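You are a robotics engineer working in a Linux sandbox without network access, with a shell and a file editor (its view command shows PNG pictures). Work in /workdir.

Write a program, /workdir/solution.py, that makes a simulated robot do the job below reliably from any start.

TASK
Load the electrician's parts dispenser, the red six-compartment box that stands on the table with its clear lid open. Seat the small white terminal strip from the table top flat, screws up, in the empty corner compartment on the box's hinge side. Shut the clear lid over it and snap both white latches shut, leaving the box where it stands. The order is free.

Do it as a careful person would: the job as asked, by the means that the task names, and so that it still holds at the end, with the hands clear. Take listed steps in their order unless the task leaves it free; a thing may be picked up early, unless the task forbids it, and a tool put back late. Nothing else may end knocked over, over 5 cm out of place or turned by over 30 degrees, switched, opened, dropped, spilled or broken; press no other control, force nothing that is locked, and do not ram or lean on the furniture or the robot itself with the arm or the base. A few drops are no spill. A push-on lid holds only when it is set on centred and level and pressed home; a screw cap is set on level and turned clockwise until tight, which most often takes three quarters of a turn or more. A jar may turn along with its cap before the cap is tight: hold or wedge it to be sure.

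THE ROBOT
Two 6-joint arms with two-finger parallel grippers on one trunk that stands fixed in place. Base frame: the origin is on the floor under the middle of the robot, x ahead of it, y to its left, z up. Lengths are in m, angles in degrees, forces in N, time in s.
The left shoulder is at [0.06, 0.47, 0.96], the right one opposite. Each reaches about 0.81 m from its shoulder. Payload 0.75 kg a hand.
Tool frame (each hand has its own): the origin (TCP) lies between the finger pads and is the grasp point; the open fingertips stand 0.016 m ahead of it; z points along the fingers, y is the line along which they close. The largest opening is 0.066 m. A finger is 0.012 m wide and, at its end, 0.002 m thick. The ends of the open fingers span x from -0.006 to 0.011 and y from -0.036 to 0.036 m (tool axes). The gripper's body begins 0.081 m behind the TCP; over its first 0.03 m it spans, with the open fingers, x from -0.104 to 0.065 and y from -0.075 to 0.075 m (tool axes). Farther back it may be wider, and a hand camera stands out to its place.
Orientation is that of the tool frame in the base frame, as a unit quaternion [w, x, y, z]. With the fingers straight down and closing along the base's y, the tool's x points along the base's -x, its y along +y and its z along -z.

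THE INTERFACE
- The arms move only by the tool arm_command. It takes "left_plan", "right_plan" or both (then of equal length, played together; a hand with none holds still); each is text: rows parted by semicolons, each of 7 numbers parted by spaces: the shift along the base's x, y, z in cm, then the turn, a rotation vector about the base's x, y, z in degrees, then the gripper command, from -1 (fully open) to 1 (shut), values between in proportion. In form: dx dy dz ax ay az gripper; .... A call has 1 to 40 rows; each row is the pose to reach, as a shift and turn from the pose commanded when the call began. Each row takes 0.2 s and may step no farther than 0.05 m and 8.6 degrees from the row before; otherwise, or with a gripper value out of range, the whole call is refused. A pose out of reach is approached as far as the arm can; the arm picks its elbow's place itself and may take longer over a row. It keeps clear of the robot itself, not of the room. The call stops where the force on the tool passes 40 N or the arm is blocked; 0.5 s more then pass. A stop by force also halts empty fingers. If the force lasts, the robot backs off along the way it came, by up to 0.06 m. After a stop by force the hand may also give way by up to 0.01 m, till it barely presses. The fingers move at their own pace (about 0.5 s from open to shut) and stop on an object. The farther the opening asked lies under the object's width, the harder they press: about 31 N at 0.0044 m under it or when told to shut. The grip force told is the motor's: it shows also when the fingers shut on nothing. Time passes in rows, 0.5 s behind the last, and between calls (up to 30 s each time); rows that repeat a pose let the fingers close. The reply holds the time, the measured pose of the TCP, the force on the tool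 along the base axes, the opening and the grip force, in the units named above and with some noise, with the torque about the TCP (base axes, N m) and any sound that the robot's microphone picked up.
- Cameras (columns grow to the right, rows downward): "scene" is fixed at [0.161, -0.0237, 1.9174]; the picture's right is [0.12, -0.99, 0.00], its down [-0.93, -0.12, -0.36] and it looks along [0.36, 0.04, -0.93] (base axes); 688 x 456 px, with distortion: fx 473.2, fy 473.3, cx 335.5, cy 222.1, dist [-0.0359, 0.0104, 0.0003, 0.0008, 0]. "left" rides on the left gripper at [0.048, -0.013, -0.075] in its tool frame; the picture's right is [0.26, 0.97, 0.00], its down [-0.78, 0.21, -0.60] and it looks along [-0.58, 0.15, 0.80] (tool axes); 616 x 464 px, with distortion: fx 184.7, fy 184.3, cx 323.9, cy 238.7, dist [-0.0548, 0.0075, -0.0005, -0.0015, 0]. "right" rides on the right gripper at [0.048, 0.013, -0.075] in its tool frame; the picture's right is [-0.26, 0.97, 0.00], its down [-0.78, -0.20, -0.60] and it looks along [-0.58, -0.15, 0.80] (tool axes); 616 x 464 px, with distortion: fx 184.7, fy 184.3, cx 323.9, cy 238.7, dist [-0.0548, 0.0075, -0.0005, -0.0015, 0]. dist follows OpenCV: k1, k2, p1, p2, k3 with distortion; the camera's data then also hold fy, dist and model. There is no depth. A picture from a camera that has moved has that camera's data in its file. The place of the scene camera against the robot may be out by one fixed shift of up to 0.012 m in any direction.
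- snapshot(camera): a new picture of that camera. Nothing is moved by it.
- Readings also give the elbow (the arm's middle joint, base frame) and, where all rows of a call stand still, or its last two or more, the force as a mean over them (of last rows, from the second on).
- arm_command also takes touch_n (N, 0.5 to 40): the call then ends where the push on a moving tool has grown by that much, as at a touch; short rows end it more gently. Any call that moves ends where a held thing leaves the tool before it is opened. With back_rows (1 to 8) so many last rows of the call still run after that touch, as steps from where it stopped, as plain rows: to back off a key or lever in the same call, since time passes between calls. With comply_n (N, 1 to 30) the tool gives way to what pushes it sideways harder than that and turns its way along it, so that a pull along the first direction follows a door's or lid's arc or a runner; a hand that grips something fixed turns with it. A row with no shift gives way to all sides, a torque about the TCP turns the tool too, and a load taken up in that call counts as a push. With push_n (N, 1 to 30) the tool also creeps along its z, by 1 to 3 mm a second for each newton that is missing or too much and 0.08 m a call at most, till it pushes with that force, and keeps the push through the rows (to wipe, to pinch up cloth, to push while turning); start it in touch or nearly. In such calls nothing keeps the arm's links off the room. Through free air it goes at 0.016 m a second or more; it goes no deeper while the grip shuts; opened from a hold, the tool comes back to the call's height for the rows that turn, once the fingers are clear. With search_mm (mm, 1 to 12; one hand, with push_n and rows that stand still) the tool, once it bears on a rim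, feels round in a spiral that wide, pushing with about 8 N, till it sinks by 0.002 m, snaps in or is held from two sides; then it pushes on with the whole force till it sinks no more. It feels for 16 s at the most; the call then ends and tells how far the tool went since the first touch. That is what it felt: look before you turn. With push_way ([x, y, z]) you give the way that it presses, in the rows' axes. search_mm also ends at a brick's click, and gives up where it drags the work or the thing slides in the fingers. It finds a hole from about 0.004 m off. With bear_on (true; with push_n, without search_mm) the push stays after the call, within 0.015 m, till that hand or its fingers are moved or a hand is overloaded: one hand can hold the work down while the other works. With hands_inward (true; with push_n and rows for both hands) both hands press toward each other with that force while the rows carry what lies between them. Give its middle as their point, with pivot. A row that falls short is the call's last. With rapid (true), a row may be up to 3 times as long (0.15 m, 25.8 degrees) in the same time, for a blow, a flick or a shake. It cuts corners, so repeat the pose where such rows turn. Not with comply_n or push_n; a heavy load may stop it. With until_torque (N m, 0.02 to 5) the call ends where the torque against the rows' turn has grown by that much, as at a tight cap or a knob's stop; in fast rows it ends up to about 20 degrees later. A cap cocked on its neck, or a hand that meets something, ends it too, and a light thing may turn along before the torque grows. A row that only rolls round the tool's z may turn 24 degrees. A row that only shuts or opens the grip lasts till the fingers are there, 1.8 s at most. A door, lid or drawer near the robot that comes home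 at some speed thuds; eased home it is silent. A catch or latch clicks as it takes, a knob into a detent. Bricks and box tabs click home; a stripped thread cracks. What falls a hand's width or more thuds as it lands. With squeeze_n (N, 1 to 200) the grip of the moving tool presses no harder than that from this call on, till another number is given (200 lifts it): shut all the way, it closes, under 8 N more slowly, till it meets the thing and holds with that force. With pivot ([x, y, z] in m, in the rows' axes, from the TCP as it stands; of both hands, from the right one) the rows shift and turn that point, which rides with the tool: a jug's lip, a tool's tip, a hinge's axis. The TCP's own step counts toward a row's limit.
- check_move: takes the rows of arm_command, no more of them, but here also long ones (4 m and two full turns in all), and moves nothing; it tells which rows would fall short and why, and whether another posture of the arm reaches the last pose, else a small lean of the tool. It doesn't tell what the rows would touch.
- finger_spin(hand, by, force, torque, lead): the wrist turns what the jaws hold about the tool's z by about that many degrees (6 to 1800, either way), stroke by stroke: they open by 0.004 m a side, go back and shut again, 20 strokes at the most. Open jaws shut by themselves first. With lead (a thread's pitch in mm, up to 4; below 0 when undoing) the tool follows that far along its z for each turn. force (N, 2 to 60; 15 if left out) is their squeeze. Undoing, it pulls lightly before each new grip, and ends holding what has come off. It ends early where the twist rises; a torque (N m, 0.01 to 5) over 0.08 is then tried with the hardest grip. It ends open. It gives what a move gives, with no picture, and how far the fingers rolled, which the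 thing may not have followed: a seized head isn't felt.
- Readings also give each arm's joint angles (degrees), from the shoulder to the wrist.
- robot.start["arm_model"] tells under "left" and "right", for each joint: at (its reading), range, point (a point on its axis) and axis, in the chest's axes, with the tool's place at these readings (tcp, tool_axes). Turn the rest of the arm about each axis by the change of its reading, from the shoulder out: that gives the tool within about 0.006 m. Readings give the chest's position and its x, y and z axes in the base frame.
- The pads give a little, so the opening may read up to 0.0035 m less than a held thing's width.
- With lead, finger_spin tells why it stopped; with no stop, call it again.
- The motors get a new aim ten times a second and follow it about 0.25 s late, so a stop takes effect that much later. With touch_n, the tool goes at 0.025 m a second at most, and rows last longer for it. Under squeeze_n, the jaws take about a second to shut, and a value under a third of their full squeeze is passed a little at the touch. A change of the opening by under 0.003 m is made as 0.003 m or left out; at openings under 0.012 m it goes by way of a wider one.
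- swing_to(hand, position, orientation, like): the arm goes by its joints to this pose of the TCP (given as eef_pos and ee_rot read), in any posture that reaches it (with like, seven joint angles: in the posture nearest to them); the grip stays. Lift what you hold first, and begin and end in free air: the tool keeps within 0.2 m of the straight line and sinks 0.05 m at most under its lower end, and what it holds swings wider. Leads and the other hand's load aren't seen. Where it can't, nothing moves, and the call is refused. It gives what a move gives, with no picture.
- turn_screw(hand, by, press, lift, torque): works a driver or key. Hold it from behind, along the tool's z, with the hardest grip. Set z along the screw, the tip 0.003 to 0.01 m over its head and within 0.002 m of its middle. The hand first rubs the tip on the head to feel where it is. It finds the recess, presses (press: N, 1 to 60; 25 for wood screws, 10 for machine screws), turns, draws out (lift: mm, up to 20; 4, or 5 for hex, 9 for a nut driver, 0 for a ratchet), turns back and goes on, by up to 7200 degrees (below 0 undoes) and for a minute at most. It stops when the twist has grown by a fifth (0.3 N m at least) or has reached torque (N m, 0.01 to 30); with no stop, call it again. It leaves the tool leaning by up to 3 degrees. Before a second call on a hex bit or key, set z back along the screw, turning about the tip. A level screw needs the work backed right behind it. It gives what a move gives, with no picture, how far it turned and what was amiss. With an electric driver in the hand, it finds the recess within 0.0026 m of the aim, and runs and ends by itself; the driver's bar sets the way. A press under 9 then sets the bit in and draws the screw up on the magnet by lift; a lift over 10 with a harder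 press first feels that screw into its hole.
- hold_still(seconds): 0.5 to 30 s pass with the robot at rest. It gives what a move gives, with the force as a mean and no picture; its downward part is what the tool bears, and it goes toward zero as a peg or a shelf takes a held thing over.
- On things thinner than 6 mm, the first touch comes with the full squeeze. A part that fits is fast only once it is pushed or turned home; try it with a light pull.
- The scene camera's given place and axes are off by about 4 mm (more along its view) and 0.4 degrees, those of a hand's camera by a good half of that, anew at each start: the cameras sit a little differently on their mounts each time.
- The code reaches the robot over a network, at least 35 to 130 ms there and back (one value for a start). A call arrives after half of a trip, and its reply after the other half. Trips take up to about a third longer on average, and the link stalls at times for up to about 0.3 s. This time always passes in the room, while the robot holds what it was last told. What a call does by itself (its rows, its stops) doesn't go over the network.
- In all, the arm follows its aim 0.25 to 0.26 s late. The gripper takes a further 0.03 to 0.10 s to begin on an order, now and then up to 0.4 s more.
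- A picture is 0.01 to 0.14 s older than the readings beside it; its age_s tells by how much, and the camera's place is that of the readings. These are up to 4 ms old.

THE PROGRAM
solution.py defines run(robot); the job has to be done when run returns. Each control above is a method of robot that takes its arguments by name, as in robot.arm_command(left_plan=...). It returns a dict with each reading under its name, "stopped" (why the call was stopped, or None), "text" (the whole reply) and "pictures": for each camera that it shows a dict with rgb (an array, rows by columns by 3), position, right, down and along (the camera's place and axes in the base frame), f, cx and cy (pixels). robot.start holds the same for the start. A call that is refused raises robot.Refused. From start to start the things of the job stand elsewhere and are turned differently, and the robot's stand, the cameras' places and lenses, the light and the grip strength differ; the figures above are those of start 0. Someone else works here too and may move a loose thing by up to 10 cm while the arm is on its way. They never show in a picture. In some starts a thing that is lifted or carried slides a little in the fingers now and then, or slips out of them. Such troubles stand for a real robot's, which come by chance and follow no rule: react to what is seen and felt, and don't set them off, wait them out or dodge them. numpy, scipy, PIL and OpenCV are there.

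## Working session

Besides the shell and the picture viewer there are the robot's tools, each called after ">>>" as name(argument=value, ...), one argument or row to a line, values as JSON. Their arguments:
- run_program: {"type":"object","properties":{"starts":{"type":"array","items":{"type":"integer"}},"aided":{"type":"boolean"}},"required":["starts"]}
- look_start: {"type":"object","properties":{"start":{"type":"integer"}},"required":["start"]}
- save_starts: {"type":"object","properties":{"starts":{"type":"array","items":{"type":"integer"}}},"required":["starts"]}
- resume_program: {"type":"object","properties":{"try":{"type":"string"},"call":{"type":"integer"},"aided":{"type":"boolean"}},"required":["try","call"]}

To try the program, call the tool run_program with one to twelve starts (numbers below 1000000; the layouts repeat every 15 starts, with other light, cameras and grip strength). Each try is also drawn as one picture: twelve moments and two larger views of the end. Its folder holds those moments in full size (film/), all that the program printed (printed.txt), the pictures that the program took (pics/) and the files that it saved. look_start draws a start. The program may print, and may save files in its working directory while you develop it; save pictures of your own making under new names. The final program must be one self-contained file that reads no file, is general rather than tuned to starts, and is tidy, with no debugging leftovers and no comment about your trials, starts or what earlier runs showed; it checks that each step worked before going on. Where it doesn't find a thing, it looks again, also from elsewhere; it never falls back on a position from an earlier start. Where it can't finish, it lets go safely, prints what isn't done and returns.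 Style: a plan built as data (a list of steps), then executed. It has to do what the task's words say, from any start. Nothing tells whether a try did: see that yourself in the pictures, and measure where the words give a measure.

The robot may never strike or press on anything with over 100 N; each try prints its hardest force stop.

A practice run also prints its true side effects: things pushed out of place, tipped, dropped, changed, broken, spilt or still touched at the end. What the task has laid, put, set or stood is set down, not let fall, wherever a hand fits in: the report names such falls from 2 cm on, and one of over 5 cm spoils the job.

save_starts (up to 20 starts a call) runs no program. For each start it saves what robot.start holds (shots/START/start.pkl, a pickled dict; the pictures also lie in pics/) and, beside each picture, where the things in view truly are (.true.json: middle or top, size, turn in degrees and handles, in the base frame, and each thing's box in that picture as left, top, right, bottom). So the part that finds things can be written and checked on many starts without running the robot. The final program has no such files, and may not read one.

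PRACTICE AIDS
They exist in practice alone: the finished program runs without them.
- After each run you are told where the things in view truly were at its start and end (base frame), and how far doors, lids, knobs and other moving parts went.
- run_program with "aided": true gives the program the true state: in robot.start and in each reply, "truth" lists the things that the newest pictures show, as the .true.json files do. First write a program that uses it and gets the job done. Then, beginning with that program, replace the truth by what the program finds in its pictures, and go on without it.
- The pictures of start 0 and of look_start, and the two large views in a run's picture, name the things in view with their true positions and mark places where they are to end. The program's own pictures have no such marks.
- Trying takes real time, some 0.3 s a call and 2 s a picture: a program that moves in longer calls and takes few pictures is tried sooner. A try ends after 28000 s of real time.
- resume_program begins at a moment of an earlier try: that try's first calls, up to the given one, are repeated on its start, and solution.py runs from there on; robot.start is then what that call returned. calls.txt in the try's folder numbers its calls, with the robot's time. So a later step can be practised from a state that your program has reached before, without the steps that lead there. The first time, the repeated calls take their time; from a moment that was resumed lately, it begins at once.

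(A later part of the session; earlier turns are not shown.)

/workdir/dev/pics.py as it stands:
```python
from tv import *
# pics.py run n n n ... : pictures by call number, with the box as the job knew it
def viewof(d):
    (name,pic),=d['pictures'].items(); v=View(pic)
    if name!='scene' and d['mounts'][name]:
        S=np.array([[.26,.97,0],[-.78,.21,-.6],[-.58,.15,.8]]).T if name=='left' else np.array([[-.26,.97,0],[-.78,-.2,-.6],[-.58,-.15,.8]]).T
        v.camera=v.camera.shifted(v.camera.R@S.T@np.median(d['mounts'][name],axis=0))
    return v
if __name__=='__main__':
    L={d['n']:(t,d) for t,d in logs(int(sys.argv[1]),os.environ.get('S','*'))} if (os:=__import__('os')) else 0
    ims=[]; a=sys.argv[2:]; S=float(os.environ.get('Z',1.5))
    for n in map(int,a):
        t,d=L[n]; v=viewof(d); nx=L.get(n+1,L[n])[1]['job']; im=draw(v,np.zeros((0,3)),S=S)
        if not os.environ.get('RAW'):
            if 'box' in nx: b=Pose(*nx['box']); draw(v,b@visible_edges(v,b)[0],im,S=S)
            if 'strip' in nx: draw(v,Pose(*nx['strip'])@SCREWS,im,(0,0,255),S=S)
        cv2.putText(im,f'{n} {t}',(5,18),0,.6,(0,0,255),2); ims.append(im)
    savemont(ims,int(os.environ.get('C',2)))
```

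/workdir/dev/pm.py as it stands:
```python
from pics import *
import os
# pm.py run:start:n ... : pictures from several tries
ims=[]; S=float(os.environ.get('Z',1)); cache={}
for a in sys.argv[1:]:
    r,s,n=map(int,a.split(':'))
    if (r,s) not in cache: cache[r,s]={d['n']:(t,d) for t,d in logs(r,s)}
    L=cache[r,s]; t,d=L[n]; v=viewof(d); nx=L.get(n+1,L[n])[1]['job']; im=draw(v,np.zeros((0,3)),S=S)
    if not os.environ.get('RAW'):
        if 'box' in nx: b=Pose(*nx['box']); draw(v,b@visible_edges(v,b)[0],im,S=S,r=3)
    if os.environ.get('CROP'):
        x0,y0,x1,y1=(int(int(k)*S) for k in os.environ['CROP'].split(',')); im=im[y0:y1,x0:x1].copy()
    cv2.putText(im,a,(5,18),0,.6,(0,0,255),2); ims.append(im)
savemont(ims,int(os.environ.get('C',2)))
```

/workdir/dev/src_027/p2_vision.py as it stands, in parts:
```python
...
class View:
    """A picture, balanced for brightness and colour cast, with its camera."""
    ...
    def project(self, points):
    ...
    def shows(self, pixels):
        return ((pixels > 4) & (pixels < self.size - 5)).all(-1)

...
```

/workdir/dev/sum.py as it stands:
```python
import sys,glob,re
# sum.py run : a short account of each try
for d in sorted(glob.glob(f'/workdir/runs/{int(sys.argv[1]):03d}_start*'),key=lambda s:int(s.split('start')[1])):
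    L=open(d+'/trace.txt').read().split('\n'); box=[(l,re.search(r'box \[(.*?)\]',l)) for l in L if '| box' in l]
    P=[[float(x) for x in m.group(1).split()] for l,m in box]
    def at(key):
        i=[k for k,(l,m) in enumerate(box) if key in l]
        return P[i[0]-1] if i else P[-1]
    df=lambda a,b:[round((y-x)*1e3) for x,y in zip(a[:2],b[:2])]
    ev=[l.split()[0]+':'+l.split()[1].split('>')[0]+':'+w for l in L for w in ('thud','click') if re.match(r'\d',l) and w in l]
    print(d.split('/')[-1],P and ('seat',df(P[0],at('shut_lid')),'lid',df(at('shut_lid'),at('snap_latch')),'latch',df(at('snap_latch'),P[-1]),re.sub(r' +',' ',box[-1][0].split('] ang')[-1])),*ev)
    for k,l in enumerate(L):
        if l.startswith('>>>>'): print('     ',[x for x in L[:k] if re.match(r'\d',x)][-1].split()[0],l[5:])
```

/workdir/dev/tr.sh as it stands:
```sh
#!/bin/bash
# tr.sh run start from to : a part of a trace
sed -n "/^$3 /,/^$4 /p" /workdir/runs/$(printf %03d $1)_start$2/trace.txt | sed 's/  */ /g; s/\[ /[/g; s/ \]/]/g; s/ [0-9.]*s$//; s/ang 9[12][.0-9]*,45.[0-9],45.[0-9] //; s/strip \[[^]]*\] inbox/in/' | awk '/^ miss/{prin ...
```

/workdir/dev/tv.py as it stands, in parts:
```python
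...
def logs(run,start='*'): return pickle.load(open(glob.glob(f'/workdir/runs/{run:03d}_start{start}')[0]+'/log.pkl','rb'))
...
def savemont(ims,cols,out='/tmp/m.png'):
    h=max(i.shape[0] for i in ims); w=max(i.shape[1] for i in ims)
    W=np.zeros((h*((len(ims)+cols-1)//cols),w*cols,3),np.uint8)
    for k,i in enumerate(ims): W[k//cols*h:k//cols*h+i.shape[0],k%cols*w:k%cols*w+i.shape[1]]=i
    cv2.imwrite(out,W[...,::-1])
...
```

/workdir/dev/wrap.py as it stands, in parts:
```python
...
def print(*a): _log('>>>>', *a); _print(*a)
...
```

>>> run_program(
  starts=[117,119,111,124,125,126,127,128],
  aided=true,
)

```text
start 117: the program ran to its end; ended at 208 s after 158 calls; force stops 0; side effects: none; picture: runs/029_start117/film.png
truly, at the start (base frame, m): terminal strip middle [0.425, 0.014, 0.887], turned 173.0 degrees; empty corner of the wiring compartment box top [0.616, 0.109, 0.888], turned -90.0 degrees; wiring compartment box lid middle [0.67, 0.174, 0.995], turned to 91.9 degrees (shut 0.0, open 92.0); wiring compartment box left latch middle [0.498, 0.235, 0.928], turned to 45.5 degrees (shut 0.0, open 80.0); wiring compartment box right latch middle [0.499, 0.111, 0.928], turned to 45.3 degrees (shut 0.0, open 80.0); voltage pen switch middle [0.498, 0.372, 0.903], slid to 0.0 (shut 0.0, open 0.01); voltage pen middle [0.51, 0.331, 0.889], turned -74.0 degrees; cartridge fuse middle [0.548, 0.176, 0.899], turned -87.0 degrees; wiring compartment box middle [0.583, 0.174, 0.908], turned -90.0 degrees; wire connector middle [0.553, 0.105, 0.9], turned -97.0 degrees; cartridge fuse middle [0.617, 0.236, 0.892], turned -88.0 degrees
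truly, at the end (base frame, m): terminal strip middle [0.627, 0.094, 0.893], turned 146.0 degrees; empty corner of the wiring compartment box top [0.625, 0.101, 0.885], turned -86.0 degrees; wiring compartment box lid middle [0.586, 0.162, 0.929], turned to -0.0 degrees (shut 0.0, open 92.0); wiring compartment box left latch middle [0.508, 0.219, 0.928], turned to 0.0 degrees (shut 0.0, open 80.0); wiring compartment box right latch middle [0.516, 0.095, 0.924], turned to 0.0 degrees (shut 0.0, open 80.0); voltage pen switch middle [0.492, 0.371, 0.92], slid to 0.0 (shut 0.0, open 0.01); voltage pen middle [0.504, 0.333, 0.898], turned -73.0 degrees; cartridge fuse middle [0.553, 0.162, 0.892], turned -84.0 degrees; wiring compartment box middle [0.587, 0.163, 0.905], turned -86.0 degrees
truly, parts that move: wiring compartment box lid turns from 0 (shut) to 92 (open) degrees: 91.9 at the start, -0 to 92 on the way, -0 at the end; wiring compartment box left latch turns from 0 (shut) to 80 (open) degrees: 45.5 at the start, -0 to 45.7 on the way, 0 at the end; wiring compartment box right latch turns from 0 (shut) to 80 (open) degrees: 45.3 at the start, -0 to 45.4 on the way, 0 at the end; voltage pen switch slides from 0 (shut) to 10 (open) mm: 0 at the start, 0 to 0 on the way, 0 at the end; socket parts drawer slides from 0 (shut) to 372 (open) mm: 0 at the start, 0 to 0 on the way, 0 at the end; cross-line laser switch slides from 0 (shut) to 24 (open) mm: 0 at the start, 0 to 0 on the way, 0 at the end; pipe bender lever turns from 0 (shut) to 100 (open) degrees: 0 at the start, 0 to 0 on the way, 0 at the end; last length of the pipe in the bender turns from 0 (shut) to 30 (open) degrees: 0 at the start, 0 to 0 on the way, 0 at the end
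Done: the strip is seated, the lid is shut and both latches have clicked.

start 119: the program ran to its end; ended at 221 s after 165 calls; force stops 0; side effects: none; picture: runs/029_start119/film.png
truly, at the start (base frame, m): terminal strip middle [0.556, 0.063, 0.887], turned -113.0 degrees; empty corner of the wiring compartment box top [0.566, 0.159, 0.888], turned -90.0 degrees; wiring compartment box lid middle [0.62, 0.224, 0.995], turned to 91.9 degrees (shut 0.0, open 92.0); wiring compartment box left latch middle [0.448, 0.285, 0.928], turned to 45.5 degrees (shut 0.0, open 80.0); wiring compartment box right latch middle [0.449, 0.161, 0.928], turned to 45.3 degrees (shut 0.0, open 80.0); voltage pen switch middle [0.448, 0.422, 0.903], slid to 0.0 (shut 0.0, open 0.01); voltage pen middle [0.46, 0.381, 0.889], turned -74.0 degrees; cartridge fuse middle [0.498, 0.226, 0.899], turned -87.0 degrees; wiring compartment box middle [0.533, 0.224, 0.908], turned -90.0 degrees; wire connector middle [0.503, 0.155, 0.9], turned -97.0 degrees; cartridge fuse middle [0.567, 0.286, 0.892], turned -88.0 degrees; wire connector middle [0.567, 0.22, 0.893], turned -86.0 degrees; cabinet lift pawl middle [0.665, -0.723, 1.086], turned to 0.0 degrees (shut 0.0, open 40.0)
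truly, at the end (base frame, m): terminal strip middle [0.583, 0.142, 0.893], turned -34.0 degrees; empty corner of the wiring compartment box top [0.583, 0.149, 0.886], turned -88.0 degrees; wiring compartment box lid middle [0.546, 0.211, 0.931], turned to -0.0 degrees (shut 0.0, open 92.0); wiring compartment box left latch middle [0.47, 0.271, 0.931], turned to 0.0 degrees (shut 0.0, open 80.0); wiring compartment box right latch middle [0.473, 0.147, 0.924], turned to 0.0 degrees (shut 0.0, open 80.0); voltage pen switch middle [0.447, 0.422, 0.908], slid to 0.0 (shut 0.0, open 0.01); voltage pen middle [0.459, 0.382, 0.892], turned -73.0 degrees; cartridge fuse middle [0.512, 0.213, 0.894], turned -85.0 degrees; wiring compartment box middle [0.547, 0.212, 0.906], turned -88.0 degrees; wire connector middle [0.518, 0.14, 0.891], turned -95.0 degrees; cartridge fuse middle [0.581, 0.272, 0.897], turned -86.0 degrees
truly, parts that move: wiring compartment box lid turns from 0 (shut) to 92 (open) degrees: 91.9 at the start, -0 to 92 on the way, -0 at the end; wiring compartment box left latch turns from 0 (shut) to 80 (open) degrees: 45.5 at the start, -0 to 45.7 on the way, 0 at the end; wiring compartment box right latch turns from 0 (shut) to 80 (open) degrees: 45.3 at the start, -0 to 45.4 on the way, 0 at the end; voltage pen switch slides from 0 (shut) to 10 (open) mm: 0 at the start, 0 to 0 on the way, 0 at the end; cabinet lift pawl turns from 0 (shut) to 40 (open) degrees: 0 at the start, 0 to 0 on the way, 0 at the end; cross-line laser switch slides from 0 (shut) to 24 (open) mm: 0 at the start, 0 to 0 on the way, 0 at the end; socket parts drawer slides from 0 (shut) to 372 (open) mm: 0 at the start, 0 to 0 on the way, 0 at the end; cable detector switch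 slides from 0 (shut) to 12 (open) mm: 0 at the start, 0 to 0 on the way, 0 at the end
Done: the strip is seated, the lid is shut and both latches have clicked.

start 111: the program ran to its end; ended at 305 s after 216 calls; force stops 0; side effects: none; picture: runs/029_start111/film.png
truly, at the start (base frame, m): terminal strip middle [0.371, -0.033, 0.887], turned 119.0 degrees; empty corner of the wiring compartment box top [0.566, 0.059, 0.888], turned -90.0 degrees; wiring compartment box lid middle [0.62, 0.124, 0.995], turned to 91.9 degrees (shut 0.0, open 92.0); wiring compartment box left latch middle [0.448, 0.185, 0.928], turned to 45.5 degrees (shut 0.0, open 80.0); wiring compartment box right latch middle [0.449, 0.061, 0.928], turned to 45.3 degrees (shut 0.0, open 80.0); voltage pen switch middle [0.448, 0.322, 0.903], slid to 0.0 (shut 0.0, open 0.01); voltage pen middle [0.46, 0.281, 0.889], turned -74.0 degrees; cartridge fuse middle [0.498, 0.126, 0.899], turned -87.0 degrees; wiring compartment box middle [0.533, 0.124, 0.908], turned -90.0 degrees; wire connector middle [0.503, 0.055, 0.9], turned -97.0 degrees; cartridge fuse middle [0.567, 0.186, 0.892], turned -88.0 degrees; wire connector middle [0.567, 0.12, 0.893], turned -86.0 degrees
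truly, at the end (base frame, m): terminal strip middle [0.562, 0.047, 0.893], turned -31.0 degrees; empty corner of the wiring compartment box top [0.564, 0.055, 0.886], turned -87.0 degrees; wiring compartment box lid middle [0.526, 0.117, 0.93], turned to -0.0 degrees (shut 0.0, open 92.0); wiring compartment box left latch middle [0.449, 0.175, 0.929], turned to 0.0 degrees (shut 0.0, open 80.0); wiring compartment box right latch middle [0.454, 0.052, 0.924], turned to 0.0 degrees (shut 0.0, open 80.0); voltage pen switch middle [0.447, 0.325, 0.919], slid to 0.0 (shut 0.0, open 0.01); voltage pen middle [0.456, 0.286, 0.898], turned -76.0 degrees; cartridge fuse middle [0.492, 0.119, 0.893], turned -85.0 degrees; wiring compartment box middle [0.527, 0.118, 0.905], turned -87.0 degrees; cartridge fuse middle [0.559, 0.181, 0.895], turned -86.0 degrees; wire connector middle [0.498, 0.047, 0.891], turned -94.0 degrees; wire connector middle [0.562, 0.114, 0.894], turned -82.0 degrees
truly, parts that move: wiring compartment box lid turns from 0 (shut) to 92 (open) degrees: 91.9 at the start, -0 to 92 on the way, -0 at the end; wiring compartment box left latch turns from 0 (shut) to 80 (open) degrees: 45.5 at the start, -0 to 45.8 on the way, 0 at the end; wiring compartment box right latch turns from 0 (shut) to 80 (open) degrees: 45.3 at the start, -0 to 45.5 on the way, 0 at the end; voltage pen switch slides from 0 (shut) to 10 (open) mm: 0 at the start, 0 to 0 on the way, 0 at the end; cabinet lift pawl turns from 0 (shut) to 40 (open) degrees: 0 at the start, 0 to 0 on the way, 0 at the end; pipe bender lever turns from 0 (shut) to 100 (open) degrees: 0 at the start, 0 to 0 on the way, 0 at the end; cross-line laser switch slides from 0 (shut) to 24 (open)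 mm: 0 at the start, 0 to 0 on the way, 0 at the end; socket parts drawer slides from 0 (shut) to 372 (open) mm: 0 at the start, 0 to 0 on the way, 0 at the end
Could not lay the strip ready: the strip has moved.
Done: the strip is seated, the lid is shut and both latches have clicked.

start 124: the program ran to its end; ended at 234 s after 168 calls; force stops 0; side effects: none; picture: runs/029_start124/film.png
truly, at the start (base frame, m): terminal strip middle [0.538, -0.114, 0.887], turned 38.0 degrees; empty corner of the wiring compartment box top [0.566, 0.059, 0.888], turned -90.0 degrees; wiring compartment box lid middle [0.62, 0.124, 0.995], turned to 91.9 degrees (shut 0.0, open 92.0); wiring compartment box left latch middle [0.448, 0.185, 0.928], turned to 45.5 degrees (shut 0.0, open 80.0); wiring compartment box right latch middle [0.449, 0.061, 0.928], turned to 45.3 degrees (shut 0.0, open 80.0); cartridge fuse middle [0.498, 0.126, 0.899], turned -87.0 degrees; voltage pen switch middle [0.448, 0.322, 0.903], slid to 0.0 (shut 0.0, open 0.01); voltage pen middle [0.46, 0.281, 0.889], turned -74.0 degrees; wire connector middle [0.503, 0.055, 0.9], turned -97.0 degrees; wiring compartment box middle [0.533, 0.124, 0.908], turned -90.0 degrees; wire connector middle [0.567, 0.12, 0.893], turned -86.0 degrees; cartridge fuse middle [0.567, 0.186, 0.892], turned -88.0 degrees
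truly, at the end (base frame, m): terminal strip middle [0.572, 0.046, 0.893], turned -34.0 degrees; empty corner of the wiring compartment box top [0.573, 0.052, 0.886], turned -88.0 degrees; wiring compartment box lid middle [0.536, 0.113, 0.931], turned to -0.0 degrees (shut 0.0, open 92.0); wiring compartment box left latch middle [0.46, 0.173, 0.931], turned to 0.0 degrees (shut 0.0, open 80.0); wiring compartment box right latch middle [0.464, 0.05, 0.924], turned to 0.0 degrees (shut 0.0, open 80.0); voltage pen switch middle [0.447, 0.324, 0.908], slid to 0.0 (shut 0.0, open 0.01); voltage pen middle [0.458, 0.283, 0.892], turned -74.0 degrees; cartridge fuse middle [0.503, 0.116, 0.894], turned -87.0 degrees; wire connector middle [0.51, 0.043, 0.891], turned -94.0 degrees; wiring compartment box middle [0.537, 0.115, 0.906], turned -88.0 degrees; cartridge fuse middle [0.57, 0.18, 0.898], turned -86.0 degrees; wire connector middle [0.571, 0.111, 0.895], turned -84.0 degrees
truly, parts that move: wiring compartment box lid turns from 0 (shut) to 92 (open) degrees: 91.9 at the start, -0 to 92 on the way, -0 at the end; wiring compartment box left latch turns from 0 (shut) to 80 (open) degrees: 45.5 at the start, -0 to 45.7 on the way, 0 at the end; wiring compartment box right latch turns from 0 (shut) to 80 (open) degrees: 45.3 at the start, -0 to 45.4 on the way, 0 at the end; voltage pen switch slides from 0 (shut) to 10 (open) mm: 0 at the start, 0 to 0 on the way, 0 at the end; pipe bender lever turns from 0 (shut) to 100 (open) degrees: 0 at the start, 0 to 0 on the way, 0 at the end; cross-line laser switch slides from 0 (shut) to 24 (open) mm: 0 at the start, 0 to 0 on the way, 0 at the end; socket parts drawer slides from 0 (shut) to 372 (open) mm: 0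 at the start, 0 to 0 on the way, 0 at the end; last length of the pipe in the bender turns from 0 (shut) to 30 (open) degrees: 0 at the start, 0 to 0 on the way, 0 at the end
Done: the strip is seated, the lid is shut and both latches have clicked.

start 125: the program ran to its end; ended at 342 s after 193 calls; force stops 0; side effects: none; picture: runs/029_start125/film.png
truly, at the start (base frame, m): terminal strip middle [0.487, -0.133, 0.887], turned -154.0 degrees; empty corner of the wiring compartment box top [0.566, 0.059, 0.888], turned -90.0 degrees; wiring compartment box lid middle [0.62, 0.124, 0.995], turned to 91.9 degrees (shut 0.0, open 92.0); wiring compartment box left latch middle [0.448, 0.185, 0.928], turned to 45.5 degrees (shut 0.0, open 80.0); wiring compartment box right latch middle [0.449, 0.061, 0.928], turned to 45.3 degrees (shut 0.0, open 80.0); voltage pen switch middle [0.448, 0.322, 0.903], slid to 0.0 (shut 0.0, open 0.01); voltage pen middle [0.46, 0.281, 0.889], turned -74.0 degrees; cartridge fuse middle [0.498, 0.126, 0.899], turned -87.0 degrees; wiring compartment box middle [0.533, 0.124, 0.908], turned -90.0 degrees; wire connector middle [0.503, 0.055, 0.9], turned -97.0 degrees; cartridge fuse middle [0.567, 0.186, 0.892], turned -88.0 degrees; wire connector middle [0.567, 0.12, 0.893], turned -86.0 degrees
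truly, at the end (base frame, m): terminal strip middle [0.425, 0.012, 0.889], turned -74.0 degrees; empty corner of the wiring compartment box top [0.566, 0.059, 0.888], turned -90.0 degrees; wiring compartment box lid middle [0.62, 0.124, 0.995], turned to 91.9 degrees (shut 0.0, open 92.0); wiring compartment box left latch middle [0.448, 0.185, 0.928], turned to 45.5 degrees (shut 0.0, open 80.0); wiring compartment box right latch middle [0.449, 0.061, 0.928], turned to 45.3 degrees (shut 0.0, open 80.0); voltage pen switch middle [0.448, 0.322, 0.903], slid to 0.0 (shut 0.0, open 0.01); voltage pen middle [0.46, 0.281, 0.889], turned -74.0 degrees; cartridge fuse middle [0.498, 0.126, 0.899], turned -87.0 degrees; wiring compartment box middle [0.533, 0.124, 0.908], turned -90.0 degrees; wire connector middle [0.503, 0.055, 0.9], turned -97.0 degrees; cartridge fuse middle [0.567, 0.187, 0.892], turned -88.0 degrees; wire connector middle [0.567, 0.12, 0.893], turned -86.0 degrees
truly, parts that move: wiring compartment box lid turns from 0 (shut) to 92 (open) degrees: 91.9 at the start, 91.9 to 91.9 on the way, 91.9 at the end; wiring compartment box left latch turns from 0 (shut) to 80 (open) degrees: 45.5 at the start, 45.5 to 45.5 on the way, 45.5 at the end; wiring compartment box right latch turns from 0 (shut) to 80 (open) degrees: 45.3 at the start, 45.3 to 45.3 on the way, 45.3 at the end; voltage pen switch slides from 0 (shut) to 10 (open) mm: 0 at the start, 0 to 0 on the way, 0 at the end; pipe bender lever turns from 0 (shut) to 100 (open) degrees: 0 at the start, 0 to 0 on the way, 0 at the end; socket parts drawer slides from 0 (shut) to 372 (open) mm: 0 at the start, 0 to 0 on the way, 0 at the end; cross-line laser switch slides from 0 (shut)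 to 24 (open) mm: 0 at the start, 0 to 0 on the way, 0 at the end
Could not carry the strip: the left arm was stopped: stopped in row 5 (left hand): the held thing left the tool; the commanded pose is now the measured one.
Could not lay the strip ready: the strip is not where it was.
Could not lay the strip ready: the strip is not where it was.
Could not lay the strip ready: the strip is not where it was.
Could not lay the strip ready: the strip is not where it was.
Could not lay the strip ready: the strip is not where it was.
Not done: lay the strip ready, pick up the strip, carry the strip, seat the strip, look over the box, shut the lid, snap the right latch, snap the left latch, take the hands away.

start 126: the program ran to its end; ended at 284 s after 210 calls; force stops 0; side effects: none; picture: runs/029_start126/film.png
truly, at the start (base frame, m): terminal strip middle [0.371, -0.033, 0.887], turned 119.0 degrees; empty corner of the wiring compartment box top [0.566, 0.059, 0.888], turned -90.0 degrees; wiring compartment box lid middle [0.62, 0.124, 0.995], turned to 91.9 degrees (shut 0.0, open 92.0); wiring compartment box left latch middle [0.448, 0.185, 0.928], turned to 45.5 degrees (shut 0.0, open 80.0); wiring compartment box right latch middle [0.449, 0.061, 0.928], turned to 45.3 degrees (shut 0.0, open 80.0); voltage pen switch middle [0.448, 0.322, 0.903], slid to 0.0 (shut 0.0, open 0.01); voltage pen middle [0.46, 0.281, 0.889], turned -74.0 degrees; cartridge fuse middle [0.498, 0.126, 0.899], turned -87.0 degrees; wiring compartment box middle [0.533, 0.124, 0.908], turned -90.0 degrees; wire connector middle [0.503, 0.055, 0.9], turned -97.0 degrees; cartridge fuse middle [0.567, 0.186, 0.892], turned -88.0 degrees; wire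 connector middle [0.567, 0.12, 0.893], turned -86.0 degrees
truly, at the end (base frame, m): terminal strip middle [0.571, 0.046, 0.893], turned -33.0 degrees; empty corner of the wiring compartment box top [0.567, 0.053, 0.885], turned -87.0 degrees; wiring compartment box lid middle [0.529, 0.115, 0.929], turned to -0.0 degrees (shut 0.0, open 92.0); wiring compartment box left latch middle [0.452, 0.173, 0.928], turned to 0.0 degrees (shut 0.0, open 80.0); wiring compartment box right latch middle [0.458, 0.05, 0.924], turned to 0.0 degrees (shut 0.0, open 80.0); voltage pen switch middle [0.445, 0.327, 0.92], slid to 0.0 (shut 0.0, open 0.01); voltage pen middle [0.456, 0.288, 0.898], turned -74.0 degrees; cartridge fuse middle [0.498, 0.117, 0.892], turned -82.0 degrees; wiring compartment box middle [0.53, 0.116, 0.905], turned -87.0 degrees; cartridge fuse middle [0.564, 0.181, 0.894], turned -85.0 degrees; wire connector middle [0.506, 0.044, 0.891], turned -92.0 degrees; wire connector middle [0.565, 0.112, 0.893], turned -82.0 degrees
truly, parts that move: wiring compartment box lid turns from 0 (shut) to 92 (open) degrees: 91.9 at the start, -0 to 92 on the way, -0 at the end; wiring compartment box left latch turns from 0 (shut) to 80 (open) degrees: 45.5 at the start, -0 to 45.7 on the way, 0 at the end; wiring compartment box right latch turns from 0 (shut) to 80 (open) degrees: 45.3 at the start, -0 to 45.4 on the way, 0 at the end; voltage pen switch slides from 0 (shut) to 10 (open) mm: 0 at the start, 0 to 0 on the way, 0 at the end; cabinet lift pawl turns from 0 (shut) to 40 (open) degrees: 0 at the start, 0 to 0 on the way, 0 at the end; pipe bender lever turns from 0 (shut) to 100 (open) degrees: 0 at the start, 0 to 0 on the way, 0 at the end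; cross-line laser switch slides from 0 (shut) to 24 (open) mm: 0 at the start, 0 to 0 on the way, 0 at the end; socket parts drawer slides from 0 (shut) to 372 (open) mm: 0 at the start, 0 to 0 on the way, 0 at the end
Could not snap the left latch: the latch has not taken.
Done: the strip is seated, the lid is shut and both latches have clicked.

start 127: the program ran to its end; ended at 264 s after 190 calls; force stops 0; side effects: none; picture: runs/029_start127/film.png
truly, at the start (base frame, m): terminal strip middle [0.442, 0.083, 0.887], turned 139.0 degrees; empty corner of the wiring compartment box top [0.616, 0.109, 0.888], turned -90.0 degrees; wiring compartment box lid middle [0.67, 0.174, 0.995], turned to 91.9 degrees (shut 0.0, open 92.0); wiring compartment box left latch middle [0.498, 0.235, 0.928], turned to 45.5 degrees (shut 0.0, open 80.0); wiring compartment box right latch middle [0.499, 0.111, 0.928], turned to 45.3 degrees (shut 0.0, open 80.0); cartridge fuse middle [0.548, 0.176, 0.899], turned -87.0 degrees; voltage pen switch middle [0.498, 0.372, 0.903], slid to 0.0 (shut 0.0, open 0.01); voltage pen middle [0.51, 0.331, 0.889], turned -74.0 degrees; wire connector middle [0.553, 0.105, 0.9], turned -97.0 degrees; wiring compartment box middle [0.583, 0.174, 0.908], turned -90.0 degrees; wire connector middle [0.617, 0.17, 0.893], turned -86.0 degrees
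truly, at the end (base frame, m): terminal strip middle [0.628, 0.095, 0.893], turned 141.0 degrees; empty corner of the wiring compartment box top [0.629, 0.1, 0.886], turned -88.0 degrees; wiring compartment box lid middle [0.592, 0.162, 0.929], turned to -0.0 degrees (shut 0.0, open 92.0); wiring compartment box left latch middle [0.515, 0.221, 0.929], turned to 0.0 degrees (shut 0.0, open 80.0); wiring compartment box right latch middle [0.52, 0.097, 0.924], turned to 0.0 degrees (shut 0.0, open 80.0); voltage pen switch middle [0.495, 0.371, 0.92], slid to 0.0 (shut 0.0, open 0.01); voltage pen middle [0.507, 0.332, 0.898], turned -73.0 degrees; cartridge fuse middle [0.558, 0.163, 0.893], turned -85.0 degrees; wire connector middle [0.565, 0.082, 0.891], turned -97.0 degrees; wiring compartment box middle [0.593, 0.163, 0.905], turned -88.0 degrees
truly, parts that move: wiring compartment box lid turns from 0 (shut) to 92 (open) degrees: 91.9 at the start, -0 to 92 on the way, -0 at the end; wiring compartment box left latch turns from 0 (shut) to 80 (open) degrees: 45.5 at the start, -0 to 45.7 on the way, 0 at the end; wiring compartment box right latch turns from 0 (shut) to 80 (open) degrees: 45.3 at the start, -0 to 45.3 on the way, 0 at the end; voltage pen switch slides from 0 (shut) to 10 (open) mm: 0 at the start, 0 to 0 on the way, 0 at the end; cabinet lift pawl turns from 0 (shut) to 40 (open) degrees: 0 at the start, 0 to 0 on the way, 0 at the end; cross-line laser switch slides from 0 (shut) to 24 (open) mm: 0 at the start, 0 to 0 on the way, 0 at the end; socket parts drawer slides from 0 (shut) to 372 (open) mm: 0 at the start, 0 to 0 on the way, 0 at the end; pipe bender lever turns from 0 (shut) to 100 (open) degrees: 0 at the start, 0 to 0 on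 the way, 0 at the end
Done: the strip is seated, the lid is shut and both latches have clicked.

start 128: the program ran to its end; ended at 303 s after 213 calls; force stops 0; side effects: none; picture: runs/029_start128/film.png
truly, at the start (base frame, m): terminal strip middle [0.554, -0.033, 0.887], turned 1.0 degrees; empty corner of the wiring compartment box top [0.566, 0.059, 0.888], turned -90.0 degrees; wiring compartment box lid middle [0.62, 0.124, 0.995], turned to 91.9 degrees (shut 0.0, open 92.0); wiring compartment box left latch middle [0.448, 0.185, 0.928], turned to 45.5 degrees (shut 0.0, open 80.0); wiring compartment box right latch middle [0.449, 0.061, 0.928], turned to 45.3 degrees (shut 0.0, open 80.0); voltage pen switch middle [0.448, 0.322, 0.903], slid to 0.0 (shut 0.0, open 0.01); voltage pen middle [0.46, 0.281, 0.889], turned -74.0 degrees; cartridge fuse middle [0.498, 0.126, 0.899], turned -87.0 degrees; wiring compartment box middle [0.533, 0.124, 0.908], turned -90.0 degrees; wire connector middle [0.503, 0.055, 0.9], turned -97.0 degrees; cartridge fuse middle [0.567, 0.186, 0.892], turned -88.0 degrees; wire connector middle [0.567, 0.12, 0.893], turned -86.0 degrees
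truly, at the end (base frame, m): terminal strip middle [0.585, 0.044, 0.892], turned -29.0 degrees; empty corner of the wiring compartment box top [0.587, 0.052, 0.885], turned -87.0 degrees; wiring compartment box lid middle [0.548, 0.114, 0.929], turned to -0.0 degrees (shut 0.0, open 92.0); wiring compartment box left latch middle [0.471, 0.172, 0.928], turned to 0.0 degrees (shut 0.0, open 80.0); wiring compartment box right latch middle [0.478, 0.048, 0.924], turned to 0.0 degrees (shut 0.0, open 80.0); voltage pen switch middle [0.447, 0.323, 0.92], slid to 0.0 (shut 0.0, open 0.01); voltage pen middle [0.459, 0.285, 0.898], turned -73.0 degrees; cartridge fuse middle [0.515, 0.114, 0.892], turned -85.0 degrees; wiring compartment box middle [0.55, 0.115, 0.905], turned -87.0 degrees; cartridge fuse middle [0.579, 0.179, 0.895], turned -83.0 degrees; wire connector middle [0.528, 0.036, 0.891], turned -89.0 degrees
truly, parts that move: wiring compartment box lid turns from 0 (shut) to 92 (open) degrees: 91.9 at the start, -0 to 92 on the way, -0 at the end; wiring compartment box left latch turns from 0 (shut) to 80 (open) degrees: 45.5 at the start, -0 to 45.8 on the way, 0 at the end; wiring compartment box right latch turns from 0 (shut) to 80 (open) degrees: 45.3 at the start, -0 to 45.4 on the way, 0 at the end; voltage pen switch slides from 0 (shut) to 10 (open) mm: 0 at the start, 0 to 0 on the way, 0 at the end; cross-line laser switch slides from 0 (shut) to 24 (open) mm: 0 at the start, 0 to 0 on the way, 0 at the end; socket parts drawer slides from 0 (shut) to 372 (open) mm: 0 at the start, 0 to 0 on the way, 0 at the end; pipe bender lever turns from 0 (shut) to 100 (open) degrees: 0 at the start, 0 to 0 on the way, 0 at the end; last length of the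 pipe in the bender turns from 0 (shut) to 30 (open) degrees: 0 at the start, 0 to 0 on the way, 0 at the end
Could not lay the strip ready: the strip has moved.
Done: the strip is seated, the lid is shut and both latches have clicked.
```

```bash
cd /workdir/dev; python3 sum.py 29; grep -n "carry_strip\|pick_strip" ../runs/029_start125/trace.txt | cut -c1-50 | head; grep -E "^[0-9]" ../runs/029_start125/trace.txt | sed -n '38,62p' | sed 's/  */ /g' | cut -c1-250
```

```text
029_start111 ('seat', [-3, 5], 'lid', [-6, -7], 'latch', [1, -4], ' -0.0,0.0,0.0 strip [0.562 0.047 0.893] inbox [ 31. -73. -30.] y-31.0 t2') 162:shut_lid:thud 184:snap_latch:click 207:snap_latch:click
      30 Could not lay the strip ready: the strip has moved.
      216 Done: the strip is seated, the lid is shut and both latches have clicked.
029_start117 ('seat', [-1, 2], 'lid', [-5, -7], 'latch', [7, -6], ' -0.0,0.0,0.0 strip [0.627 0.094 0.893] inbox [ 35. -71. -30.] y146.0 t2') 104:shut_lid:thud 125:snap_latch:click 149:snap_latch:click
      158 Done: the strip is seated, the lid is shut and both latches have clicked.
029_start119 ('seat', [-2, 5], 'lid', [-3, -4], 'latch', [17, -13], ' -0.0,0.0,0.0 strip [0.583 0.142 0.893] inbox [ 33. -72. -30.] y-34.0 t3') 110:shut_lid:thud 132:snap_latch:click 156:snap_latch:click
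      165 Done: the strip is seated, the lid is shut and both latches have clicked.
029_start124 ('seat', [-1, 3], 'lid', [-4, -2], 'latch', [7, -10], ' -0.0,0.0,0.0 strip [0.572 0.046 0.893] inbox [ 32. -71. -30.] y-34.0 t3') 135:snap_latch:click 159:snap_latch:click
      168 Done: the strip is seated, the lid is shut and both latches have clicked.
029_start125 ('seat', [0, 1], 'lid', [0, 0], 'latch', [0, 0], ' 91.9,45.5,45.3 strip [0.425 0.012 0.889] inbox [-108. -111. -51.] y-74.0 t90')
      64 Could not carry the strip: the left arm was stopped: stopped in row 5 (left hand): the held thing left the tool; the commanded pose is now the measured one.
      90 Could not lay the strip ready: the strip is not where it was.
      117 Could not lay the strip ready: the strip is not where it was.
      140 Could not lay the strip ready: the strip is not where it was.
      165 Could not lay the strip ready: the strip is not where it was.
      188 Could not lay the strip ready: the strip is not where it was.
      193 Not done: lay the strip ready, pick up the strip, carry the strip, seat the strip, look over the box, shut the lid, snap the right latch, snap the left latch, take the hands away.
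029_start126 ('seat', [0, 4], 'lid', [-7, -6], 'latch', [1, -6], ' -0.0,0.0,0.0 strip [0.571 0.046 0.893] inbox [ 37. -72. -30.] y-33.0 t2') 120:shut_lid:thud 144:snap_latch:click 201:snap_latch:click
      175 Could not snap the left latch: the latch has not taken.
      210 Done: the strip is seated, the lid is shut and both latches have clicked.
029_start127 ('seat', [0, 1], 'lid', [-3, -3], 'latch', [10, -9], ' -0.0,0.0,0.0 strip [0.628 0.095 0.893] inbox [ 32. -70. -30.] y141.0 t2') 135:shut_lid:thud 157:snap_latch:click 181:snap_latch:click
      190 Done: the strip is seated, the lid is shut and both latches have clicked.
029_start128 ('seat', [0, 3], 'lid', [-4, -3], 'latch', [18, -9], ' -0.0,0.0,0.0 strip [0.585 0.044 0.892] inbox [ 31. -73. -30.] y-29.0 t2') 158:shut_lid:thud 180:snap_latch:click 204:snap_latch:click
      26 Could not lay the strip ready: the strip has moved.
      213 Done: the strip is seated, the lid is shut and both latches have clicked.
89:55 pick_strip>take>follow l 99.3 [ 0.4275 -0.04
93:57 pick_strip>take>follow l 101.3 [ 0.4396 -0.0
97:59 pick_strip>take>follow l 103.6 [ 0.4486 -0.0
101:61 pick_strip>take>grip l 105.9 [ 0.4492 -0.05
102:62 carry_strip>follow l 107.2 [ 0.4347 -0.0464
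105:64 carry_strip>follow l 109.9 [ 0.4027 -0.0302
50 hover>go>travel>swing l 88.0 [ 0.4142 -0.015 1.006 ] w 0.0299 0.0 Fz -5.2 
51 strip_is_ready>hover>go>follow l 89.4 [ 0.4179 -0.0149 0.9928] w 0.066 0.2 Fz 5.3 
53 strip_is_ready>hover>go>follow l 93.9 [ 0.4063 -0.0351 0.9863] w 0.066 0.1 Fz 6.0 
55 pick_strip>take>follow l 99.3 [ 0.4275 -0.0431 0.9414] w 0.0399 0.1 Fz -2.0 
57 pick_strip>take>follow l 101.3 [ 0.4396 -0.0452 0.9253] w 0.0399 0.2 Fz 2.1 
59 pick_strip>take>follow l 103.6 [ 0.4486 -0.0507 0.8981] w 0.0399 0.1 Fz 1.0 
61 pick_strip>take>grip l 105.9 [ 0.4492 -0.0511 0.8973] w 0.017 29.4 Fz 1.0 | box [0.536 0.123 0.929] [0. 5.9 0. ] ang 91.9,45.5,45.3 strip [ 0.439 -0.048 0.888] inbox [ -92. -171. -51.] y152.0 t0
62 carry_strip>follow l 107.2 [ 0.4347 -0.0464 0.9257] w 0.017 29.0 Fz 0.0 | box [0.536 0.123 0.929] [0. 5.9 0. ] ang 91.9,45.5,45.3 strip [ 0.424 -0.044 0.916] inbox [-110. -167. -24.] y152.0 t0
64 carry_strip>follow l 109.9 [ 0.4027 -0.0302 1.0041] w 0.0 22.6 Fz 3.4 stopped in row 5 (left hand): the held thing left the tool; the commanded pose is now the measured one | box [0.536 0.124 0.929] [-0. 5.9 0.5] ang 91.9,45.5,45.3 strip [0.425 0.
65 clear_hands>release>follow l 110.7 [ 0.4027 -0.0301 1.004 ] w 0.0 22.2 Fz 2.9 
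66 clear_hands>release>grip l 112.3 [ 0.4028 -0.0301 1.0039] w 0.018 0.0 Fz 2.7 
67 clear_hands>park>withdraw>follow l 115.0 [ 0.3764 -0.017 1.0659] w 0.018 0.1 Fz -8.5 
68 clear_hands>park>travel>swing l 116.8 [0.1855 0.2344 1.1694] w 0.018 0.0 Fz 8.4 
69 clear_hands>park>travel>swing l 120.0 [0.2329 0.2699 1.1687] w 0.018 0.1 Fz 5.8 
70 clear_hands>park>travel>swing l 121.4 [0.2833 0.2114 1.2012] w 0.018 0.0 Fz -16.4 
72 survey_corner>travel>swing l 123.2 [0.2334 0.2696 1.1687] w 0.018 0.2 Fz 11.5 
73 survey_corner>travel>swing l 125.5 [0.2738 0.3143 1.1683] w 0.018 0.2 Fz 8.1 
74 survey_corner>travel>swing l 127.6 [0.5374 0.0945 1.0376] w 0.018 0.0 Fz -5.3 
76 survey_corner>follow l 129.3 [0.544 0.0786 0.9793] w 0.0299 0.1 Fz 6.3 
78 survey_corner>follow l 133.7 [0.5282 0.095 1.0139] w 0.0299 0.0 Fz 0.7 
79 overviews>park>travel>swing l 135.8 [0.2741 0.3113 1.1686] w 0.0299 0.1 Fz 8.9 
80 overviews>park>travel>swing l 138.1 [0.2342 0.2713 1.1687] w 0.0299 0.2 Fz 10.8 
81 overviews>park>travel>swing l 139.5 [0.2842 0.2123 1.2013] w 0.0299 0.0 Fz -16.3 
83 hover>go>travel>swing r 144.2 [ 0.3189 -0.4694 1.1707] w 0.0389 0.0 Fz -13.6 
84 hover>go>travel>swing r 146.3 [ 0.1902 -0.2378 1.1689] w 0.0389 0.0 Fz 8.2 
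```

```bash
cd /workdir/dev; W=420 ./tr.sh 29 125 61 65 | cut -c1-420; grep -E "^64 " ../runs/029_start125/trace.txt | sed 's/.*| box//'; python3 - <<'EOF'
from tv import *
for t,d in logs(29,125):
    if d['n'] in (62,64): print(d['n'],d['text'][:900]); print(d['kw'])
    if 'pictures' in d and d['pictures'] and 60<d['n']<95: print(d['n'],t,list(d['pictures']))
EOF
```

```text
61 pick_strip>take>grip l 105.9 [0.4492 -0.0511 0.8973] w 0.017 29.4 Fz 1.0 | box [0.536 0.123 0.929] [0. 5.9 0.] in [-92. -171. -51.] y152.0 t0
62 carry_strip>follow l 107.2 [0.4347 -0.0464 0.9257] w 0.017 29.0 Fz 0.0 | box [0.536 0.123 0.929] [0. 5.9 0.] in [-110. -167. -24.] y152.0 t0 miss [-0.7 -1.7 -3.1 -0.1 0.2 -0.] q [58. 48. 43. -15. 67. -139.]
 track_strip (([-1.1,0.5,0.,-1.,0.3,-1.4]),np.int64(12),'inbox',([-114.1,-154.5,-35.4]))
64 carry_strip>follow l 109.9 [0.4027 -0.0302 1.0041] w 0.0 22.6 Fz 3.4 stopped in row 5 (left hand): the held thing left the tool; the commanded pose is now the measured one | box [0.536 0.124 0.929] [-0. 5.9 0.5] in [-108. -111. -51.] y-74.0 t90
>>>> Could not carry the strip: the left arm was stopped: stopped in row 5 (left hand): the held thing left the tool; the commanded pose is now the measured one.
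65 clear_hands>release>follow l 110.7 [0.4027 -0.0301 1.004] w 0.0 22.2 Fz 2.9 

 [0.536 0.124 0.929] [-0.   5.9  0.5] ang 91.9,45.5,45.3 strip [0.425 0.012 0.889] inbox [-108. -111.  -51.] y-74.0 t90
62 time_s: 107.2
left_eef_pos: [0.4347, -0.0464, 0.9257]
left_ee_rot: [0.057, 0.959, -0.176, 0.214]
left_contact_force: [16.9, -27.2, 0.0]
left_torque: [-0.32, -0.07, -0.14]
left_gripper_width: 0.017
left_gripper_force: 29.0
left_joint angles: [58.2, 48.4, 0.0, 43.3, -14.7, 67.0, -139.4]
left_elbow: [0.1989, 0.246, 1.1151]
right_eef_pos: [0.3019, -0.4704, 1.159]
right_ee_rot: [-0.001, 0.004, 1.0, -0.001]
right_contact_force: [4.6, 0.2, 2.5]
right_torque: [0.05, 0.08, 0.02]
right_gripper_width: 0.0389
right_gripper_force: 0.1
right_joint angles: [0.1, -19.1, 0.0, 90.5, -0.1, 108.8, 0.4]
right_elbow: [0.0179, -0.47, 1.263]
left joints allow a turn about the tool's z of: [30.0, -310.0]
chest position: [-0.0, 0.0001, 0.9601]
chest axes: [[1.0, 0.0, 0.0], [0.0, 1.0, 0.0], [0.0, 0.0, 1.0]]
{'left_plan': '-0.598 0.056 1.759 -0.729 -0.249 0.085 1.000;-1.195 0.112 3.518 -1.458 -0.499 0.170 1.000;-1.796 0.576 5.077 -1.195 -0.883 0.170 1.000'}
63 carry_strip>look ['left']
64 time_s: 109.9
left_eef_pos: [0.4027, -0.0302, 1.0041]
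left_ee_rot: [0.058, 0.959, -0.176, 0.216]
left_contact_force: [4.7, -10.3, 3.4]
left_torque: [0.39, 0.08, 0.12]
left_gripper_width: 0.0
left_gripper_force: 22.6
left_joint angles: [60.3, 38.8, 0.0, 46.0, -15.0, 74.1, -139.2]
left_elbow: [0.1759, 0.267, 1.1571]
right_eef_pos: [0.3019, -0.4705, 1.1589]
right_ee_rot: [-0.001, 0.004, 1.0, -0.001]
right_contact_force: [-1.0, -1.3, -2.9]
right_torque: [0.07, -0.31, 0.01]
right_gripper_width: 0.0389
right_gripper_force: 0.1
right_joint angles: [0.0, -19.1, 0.0, 90.5, -0.1, 108.8, 0.3]
right_elbow: [0.0179, -0.47, 1.263]
left joints allow a turn about the tool's z of: [30.0, -310.0]
chest position: [-0.0, 0.0001, 0.9601]
chest axes: [[1.0, 0.0, 0.0], [0.0, 1.0, 0.0], [0.0, 0.0, 1.0]]
stopped in row 5 (left hand): the held thing left the tool; the commanded pose is now the measured one
{'left_plan': '-0.695 0.242 1.365 0.011 0.212 -0.064 1.000;-1.388 0.678 2.895 0.010 0.165 -0.004 1.000;-2.078 1.112 4.425 0.028 0.107 0.017 1.000;-2.767 1.547 5.956 0.046 0.050 0.038 1.000;-3.454 1.981 7.488 0.064 -0.006 0.061 1.000'}
71 find_box>overviews ['scene']
75 survey_corner>see_box>glance>look ['left']
77 survey_corner>see_box>glance>look ['left']
82 find_strip>overviews ['scene']
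87 hover>see_strip>glance>look ['right']
89 hover>see_strip>glance>look ['right']
91 hover>see_strip>glance>look ['right']
```

```bash
cd /workdir/dev; RAW=1 C=2 python3 pm.py 29:125:63 29:125:82 29:125:87 29:125:89
```

```text
(no output)
```

View /tmp/m.png

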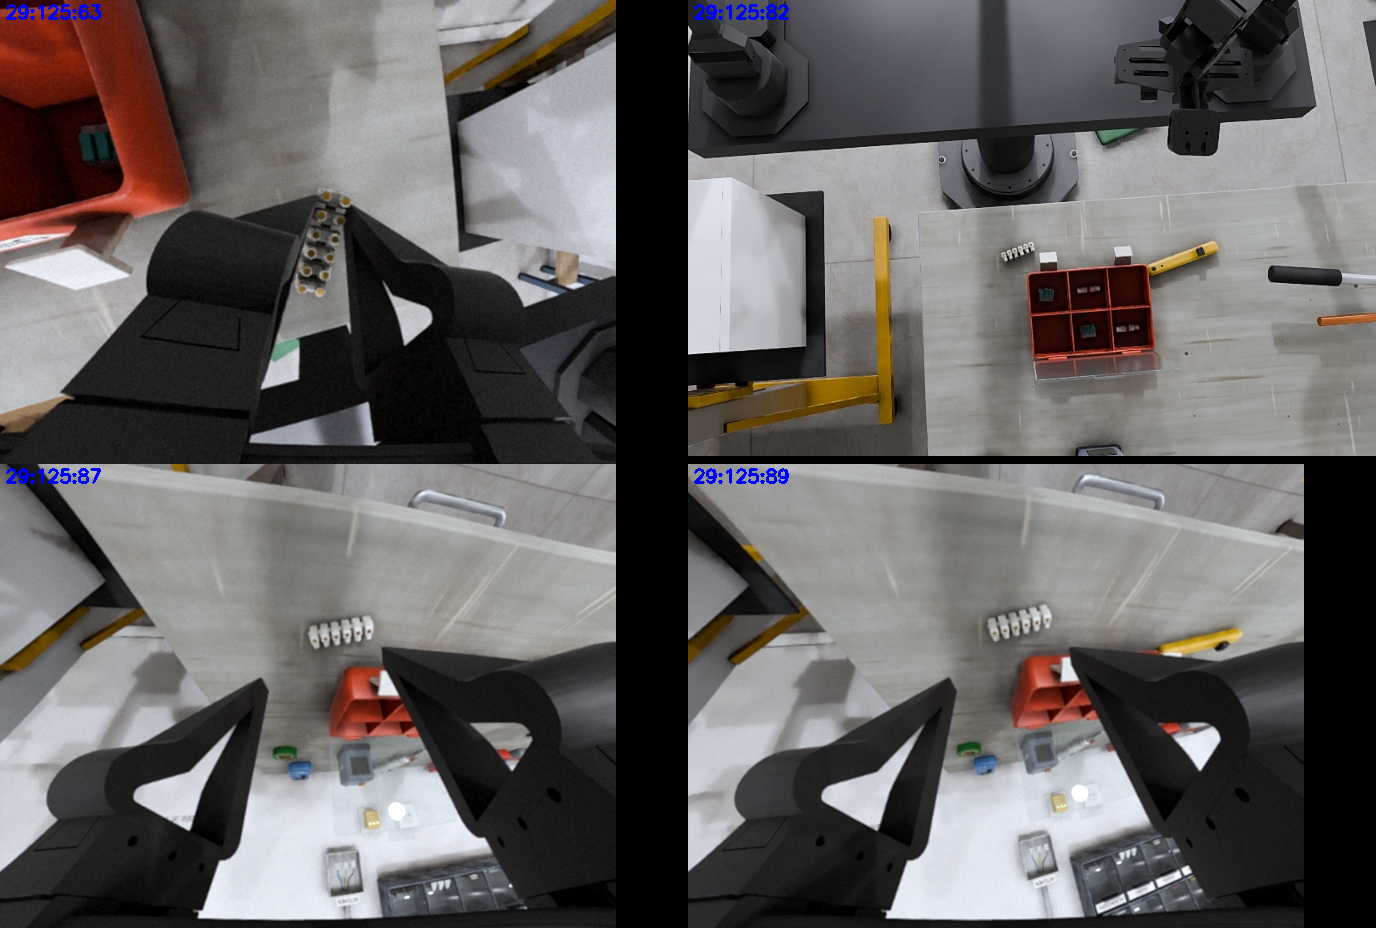

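```bash
cd /workdir/dev; python3 - <<'EOF'
from tv import *
L=[(t,d) for t,d in logs(29,125) if d.get('pictures') and d['n']>80]
ims=[]
for t,d in L:
    c=list(d['pictures'])[0]; v=View(d['pictures'][c]); p=v.project(np.array([.425,.012,.889])); 
    if not v.shows(p): continue
    r=25 if c=='scene' else 55
    im=cv2.getRectSubPix(np.clip(v.rgb,0,255).astype(np.uint8),(2*r,2*r),(float(p[0]),float(p[1])))
    im=cv2.resize(im,(400,400),interpolation=cv2.INTER_CUBIC); cv2.putText(im,f"{d['n']} {c}",(5,18),0,.6,(0,0,255),2); ims.append(im)
print(len(ims)); savemont(ims[:6],3)
print([x for t,d in L for x in d.get('truth',[]) if x['name']=='terminal strip'][0])
EOF
```

```text
31
{'name': 'terminal strip', 'centre': [0.425, 0.012, 0.889], 'size': [0.06, 0.018, 0.015], 'yaw': -74.0, 'tilt': 90, 'foot_top_z': [0.88, 0.898]}
```

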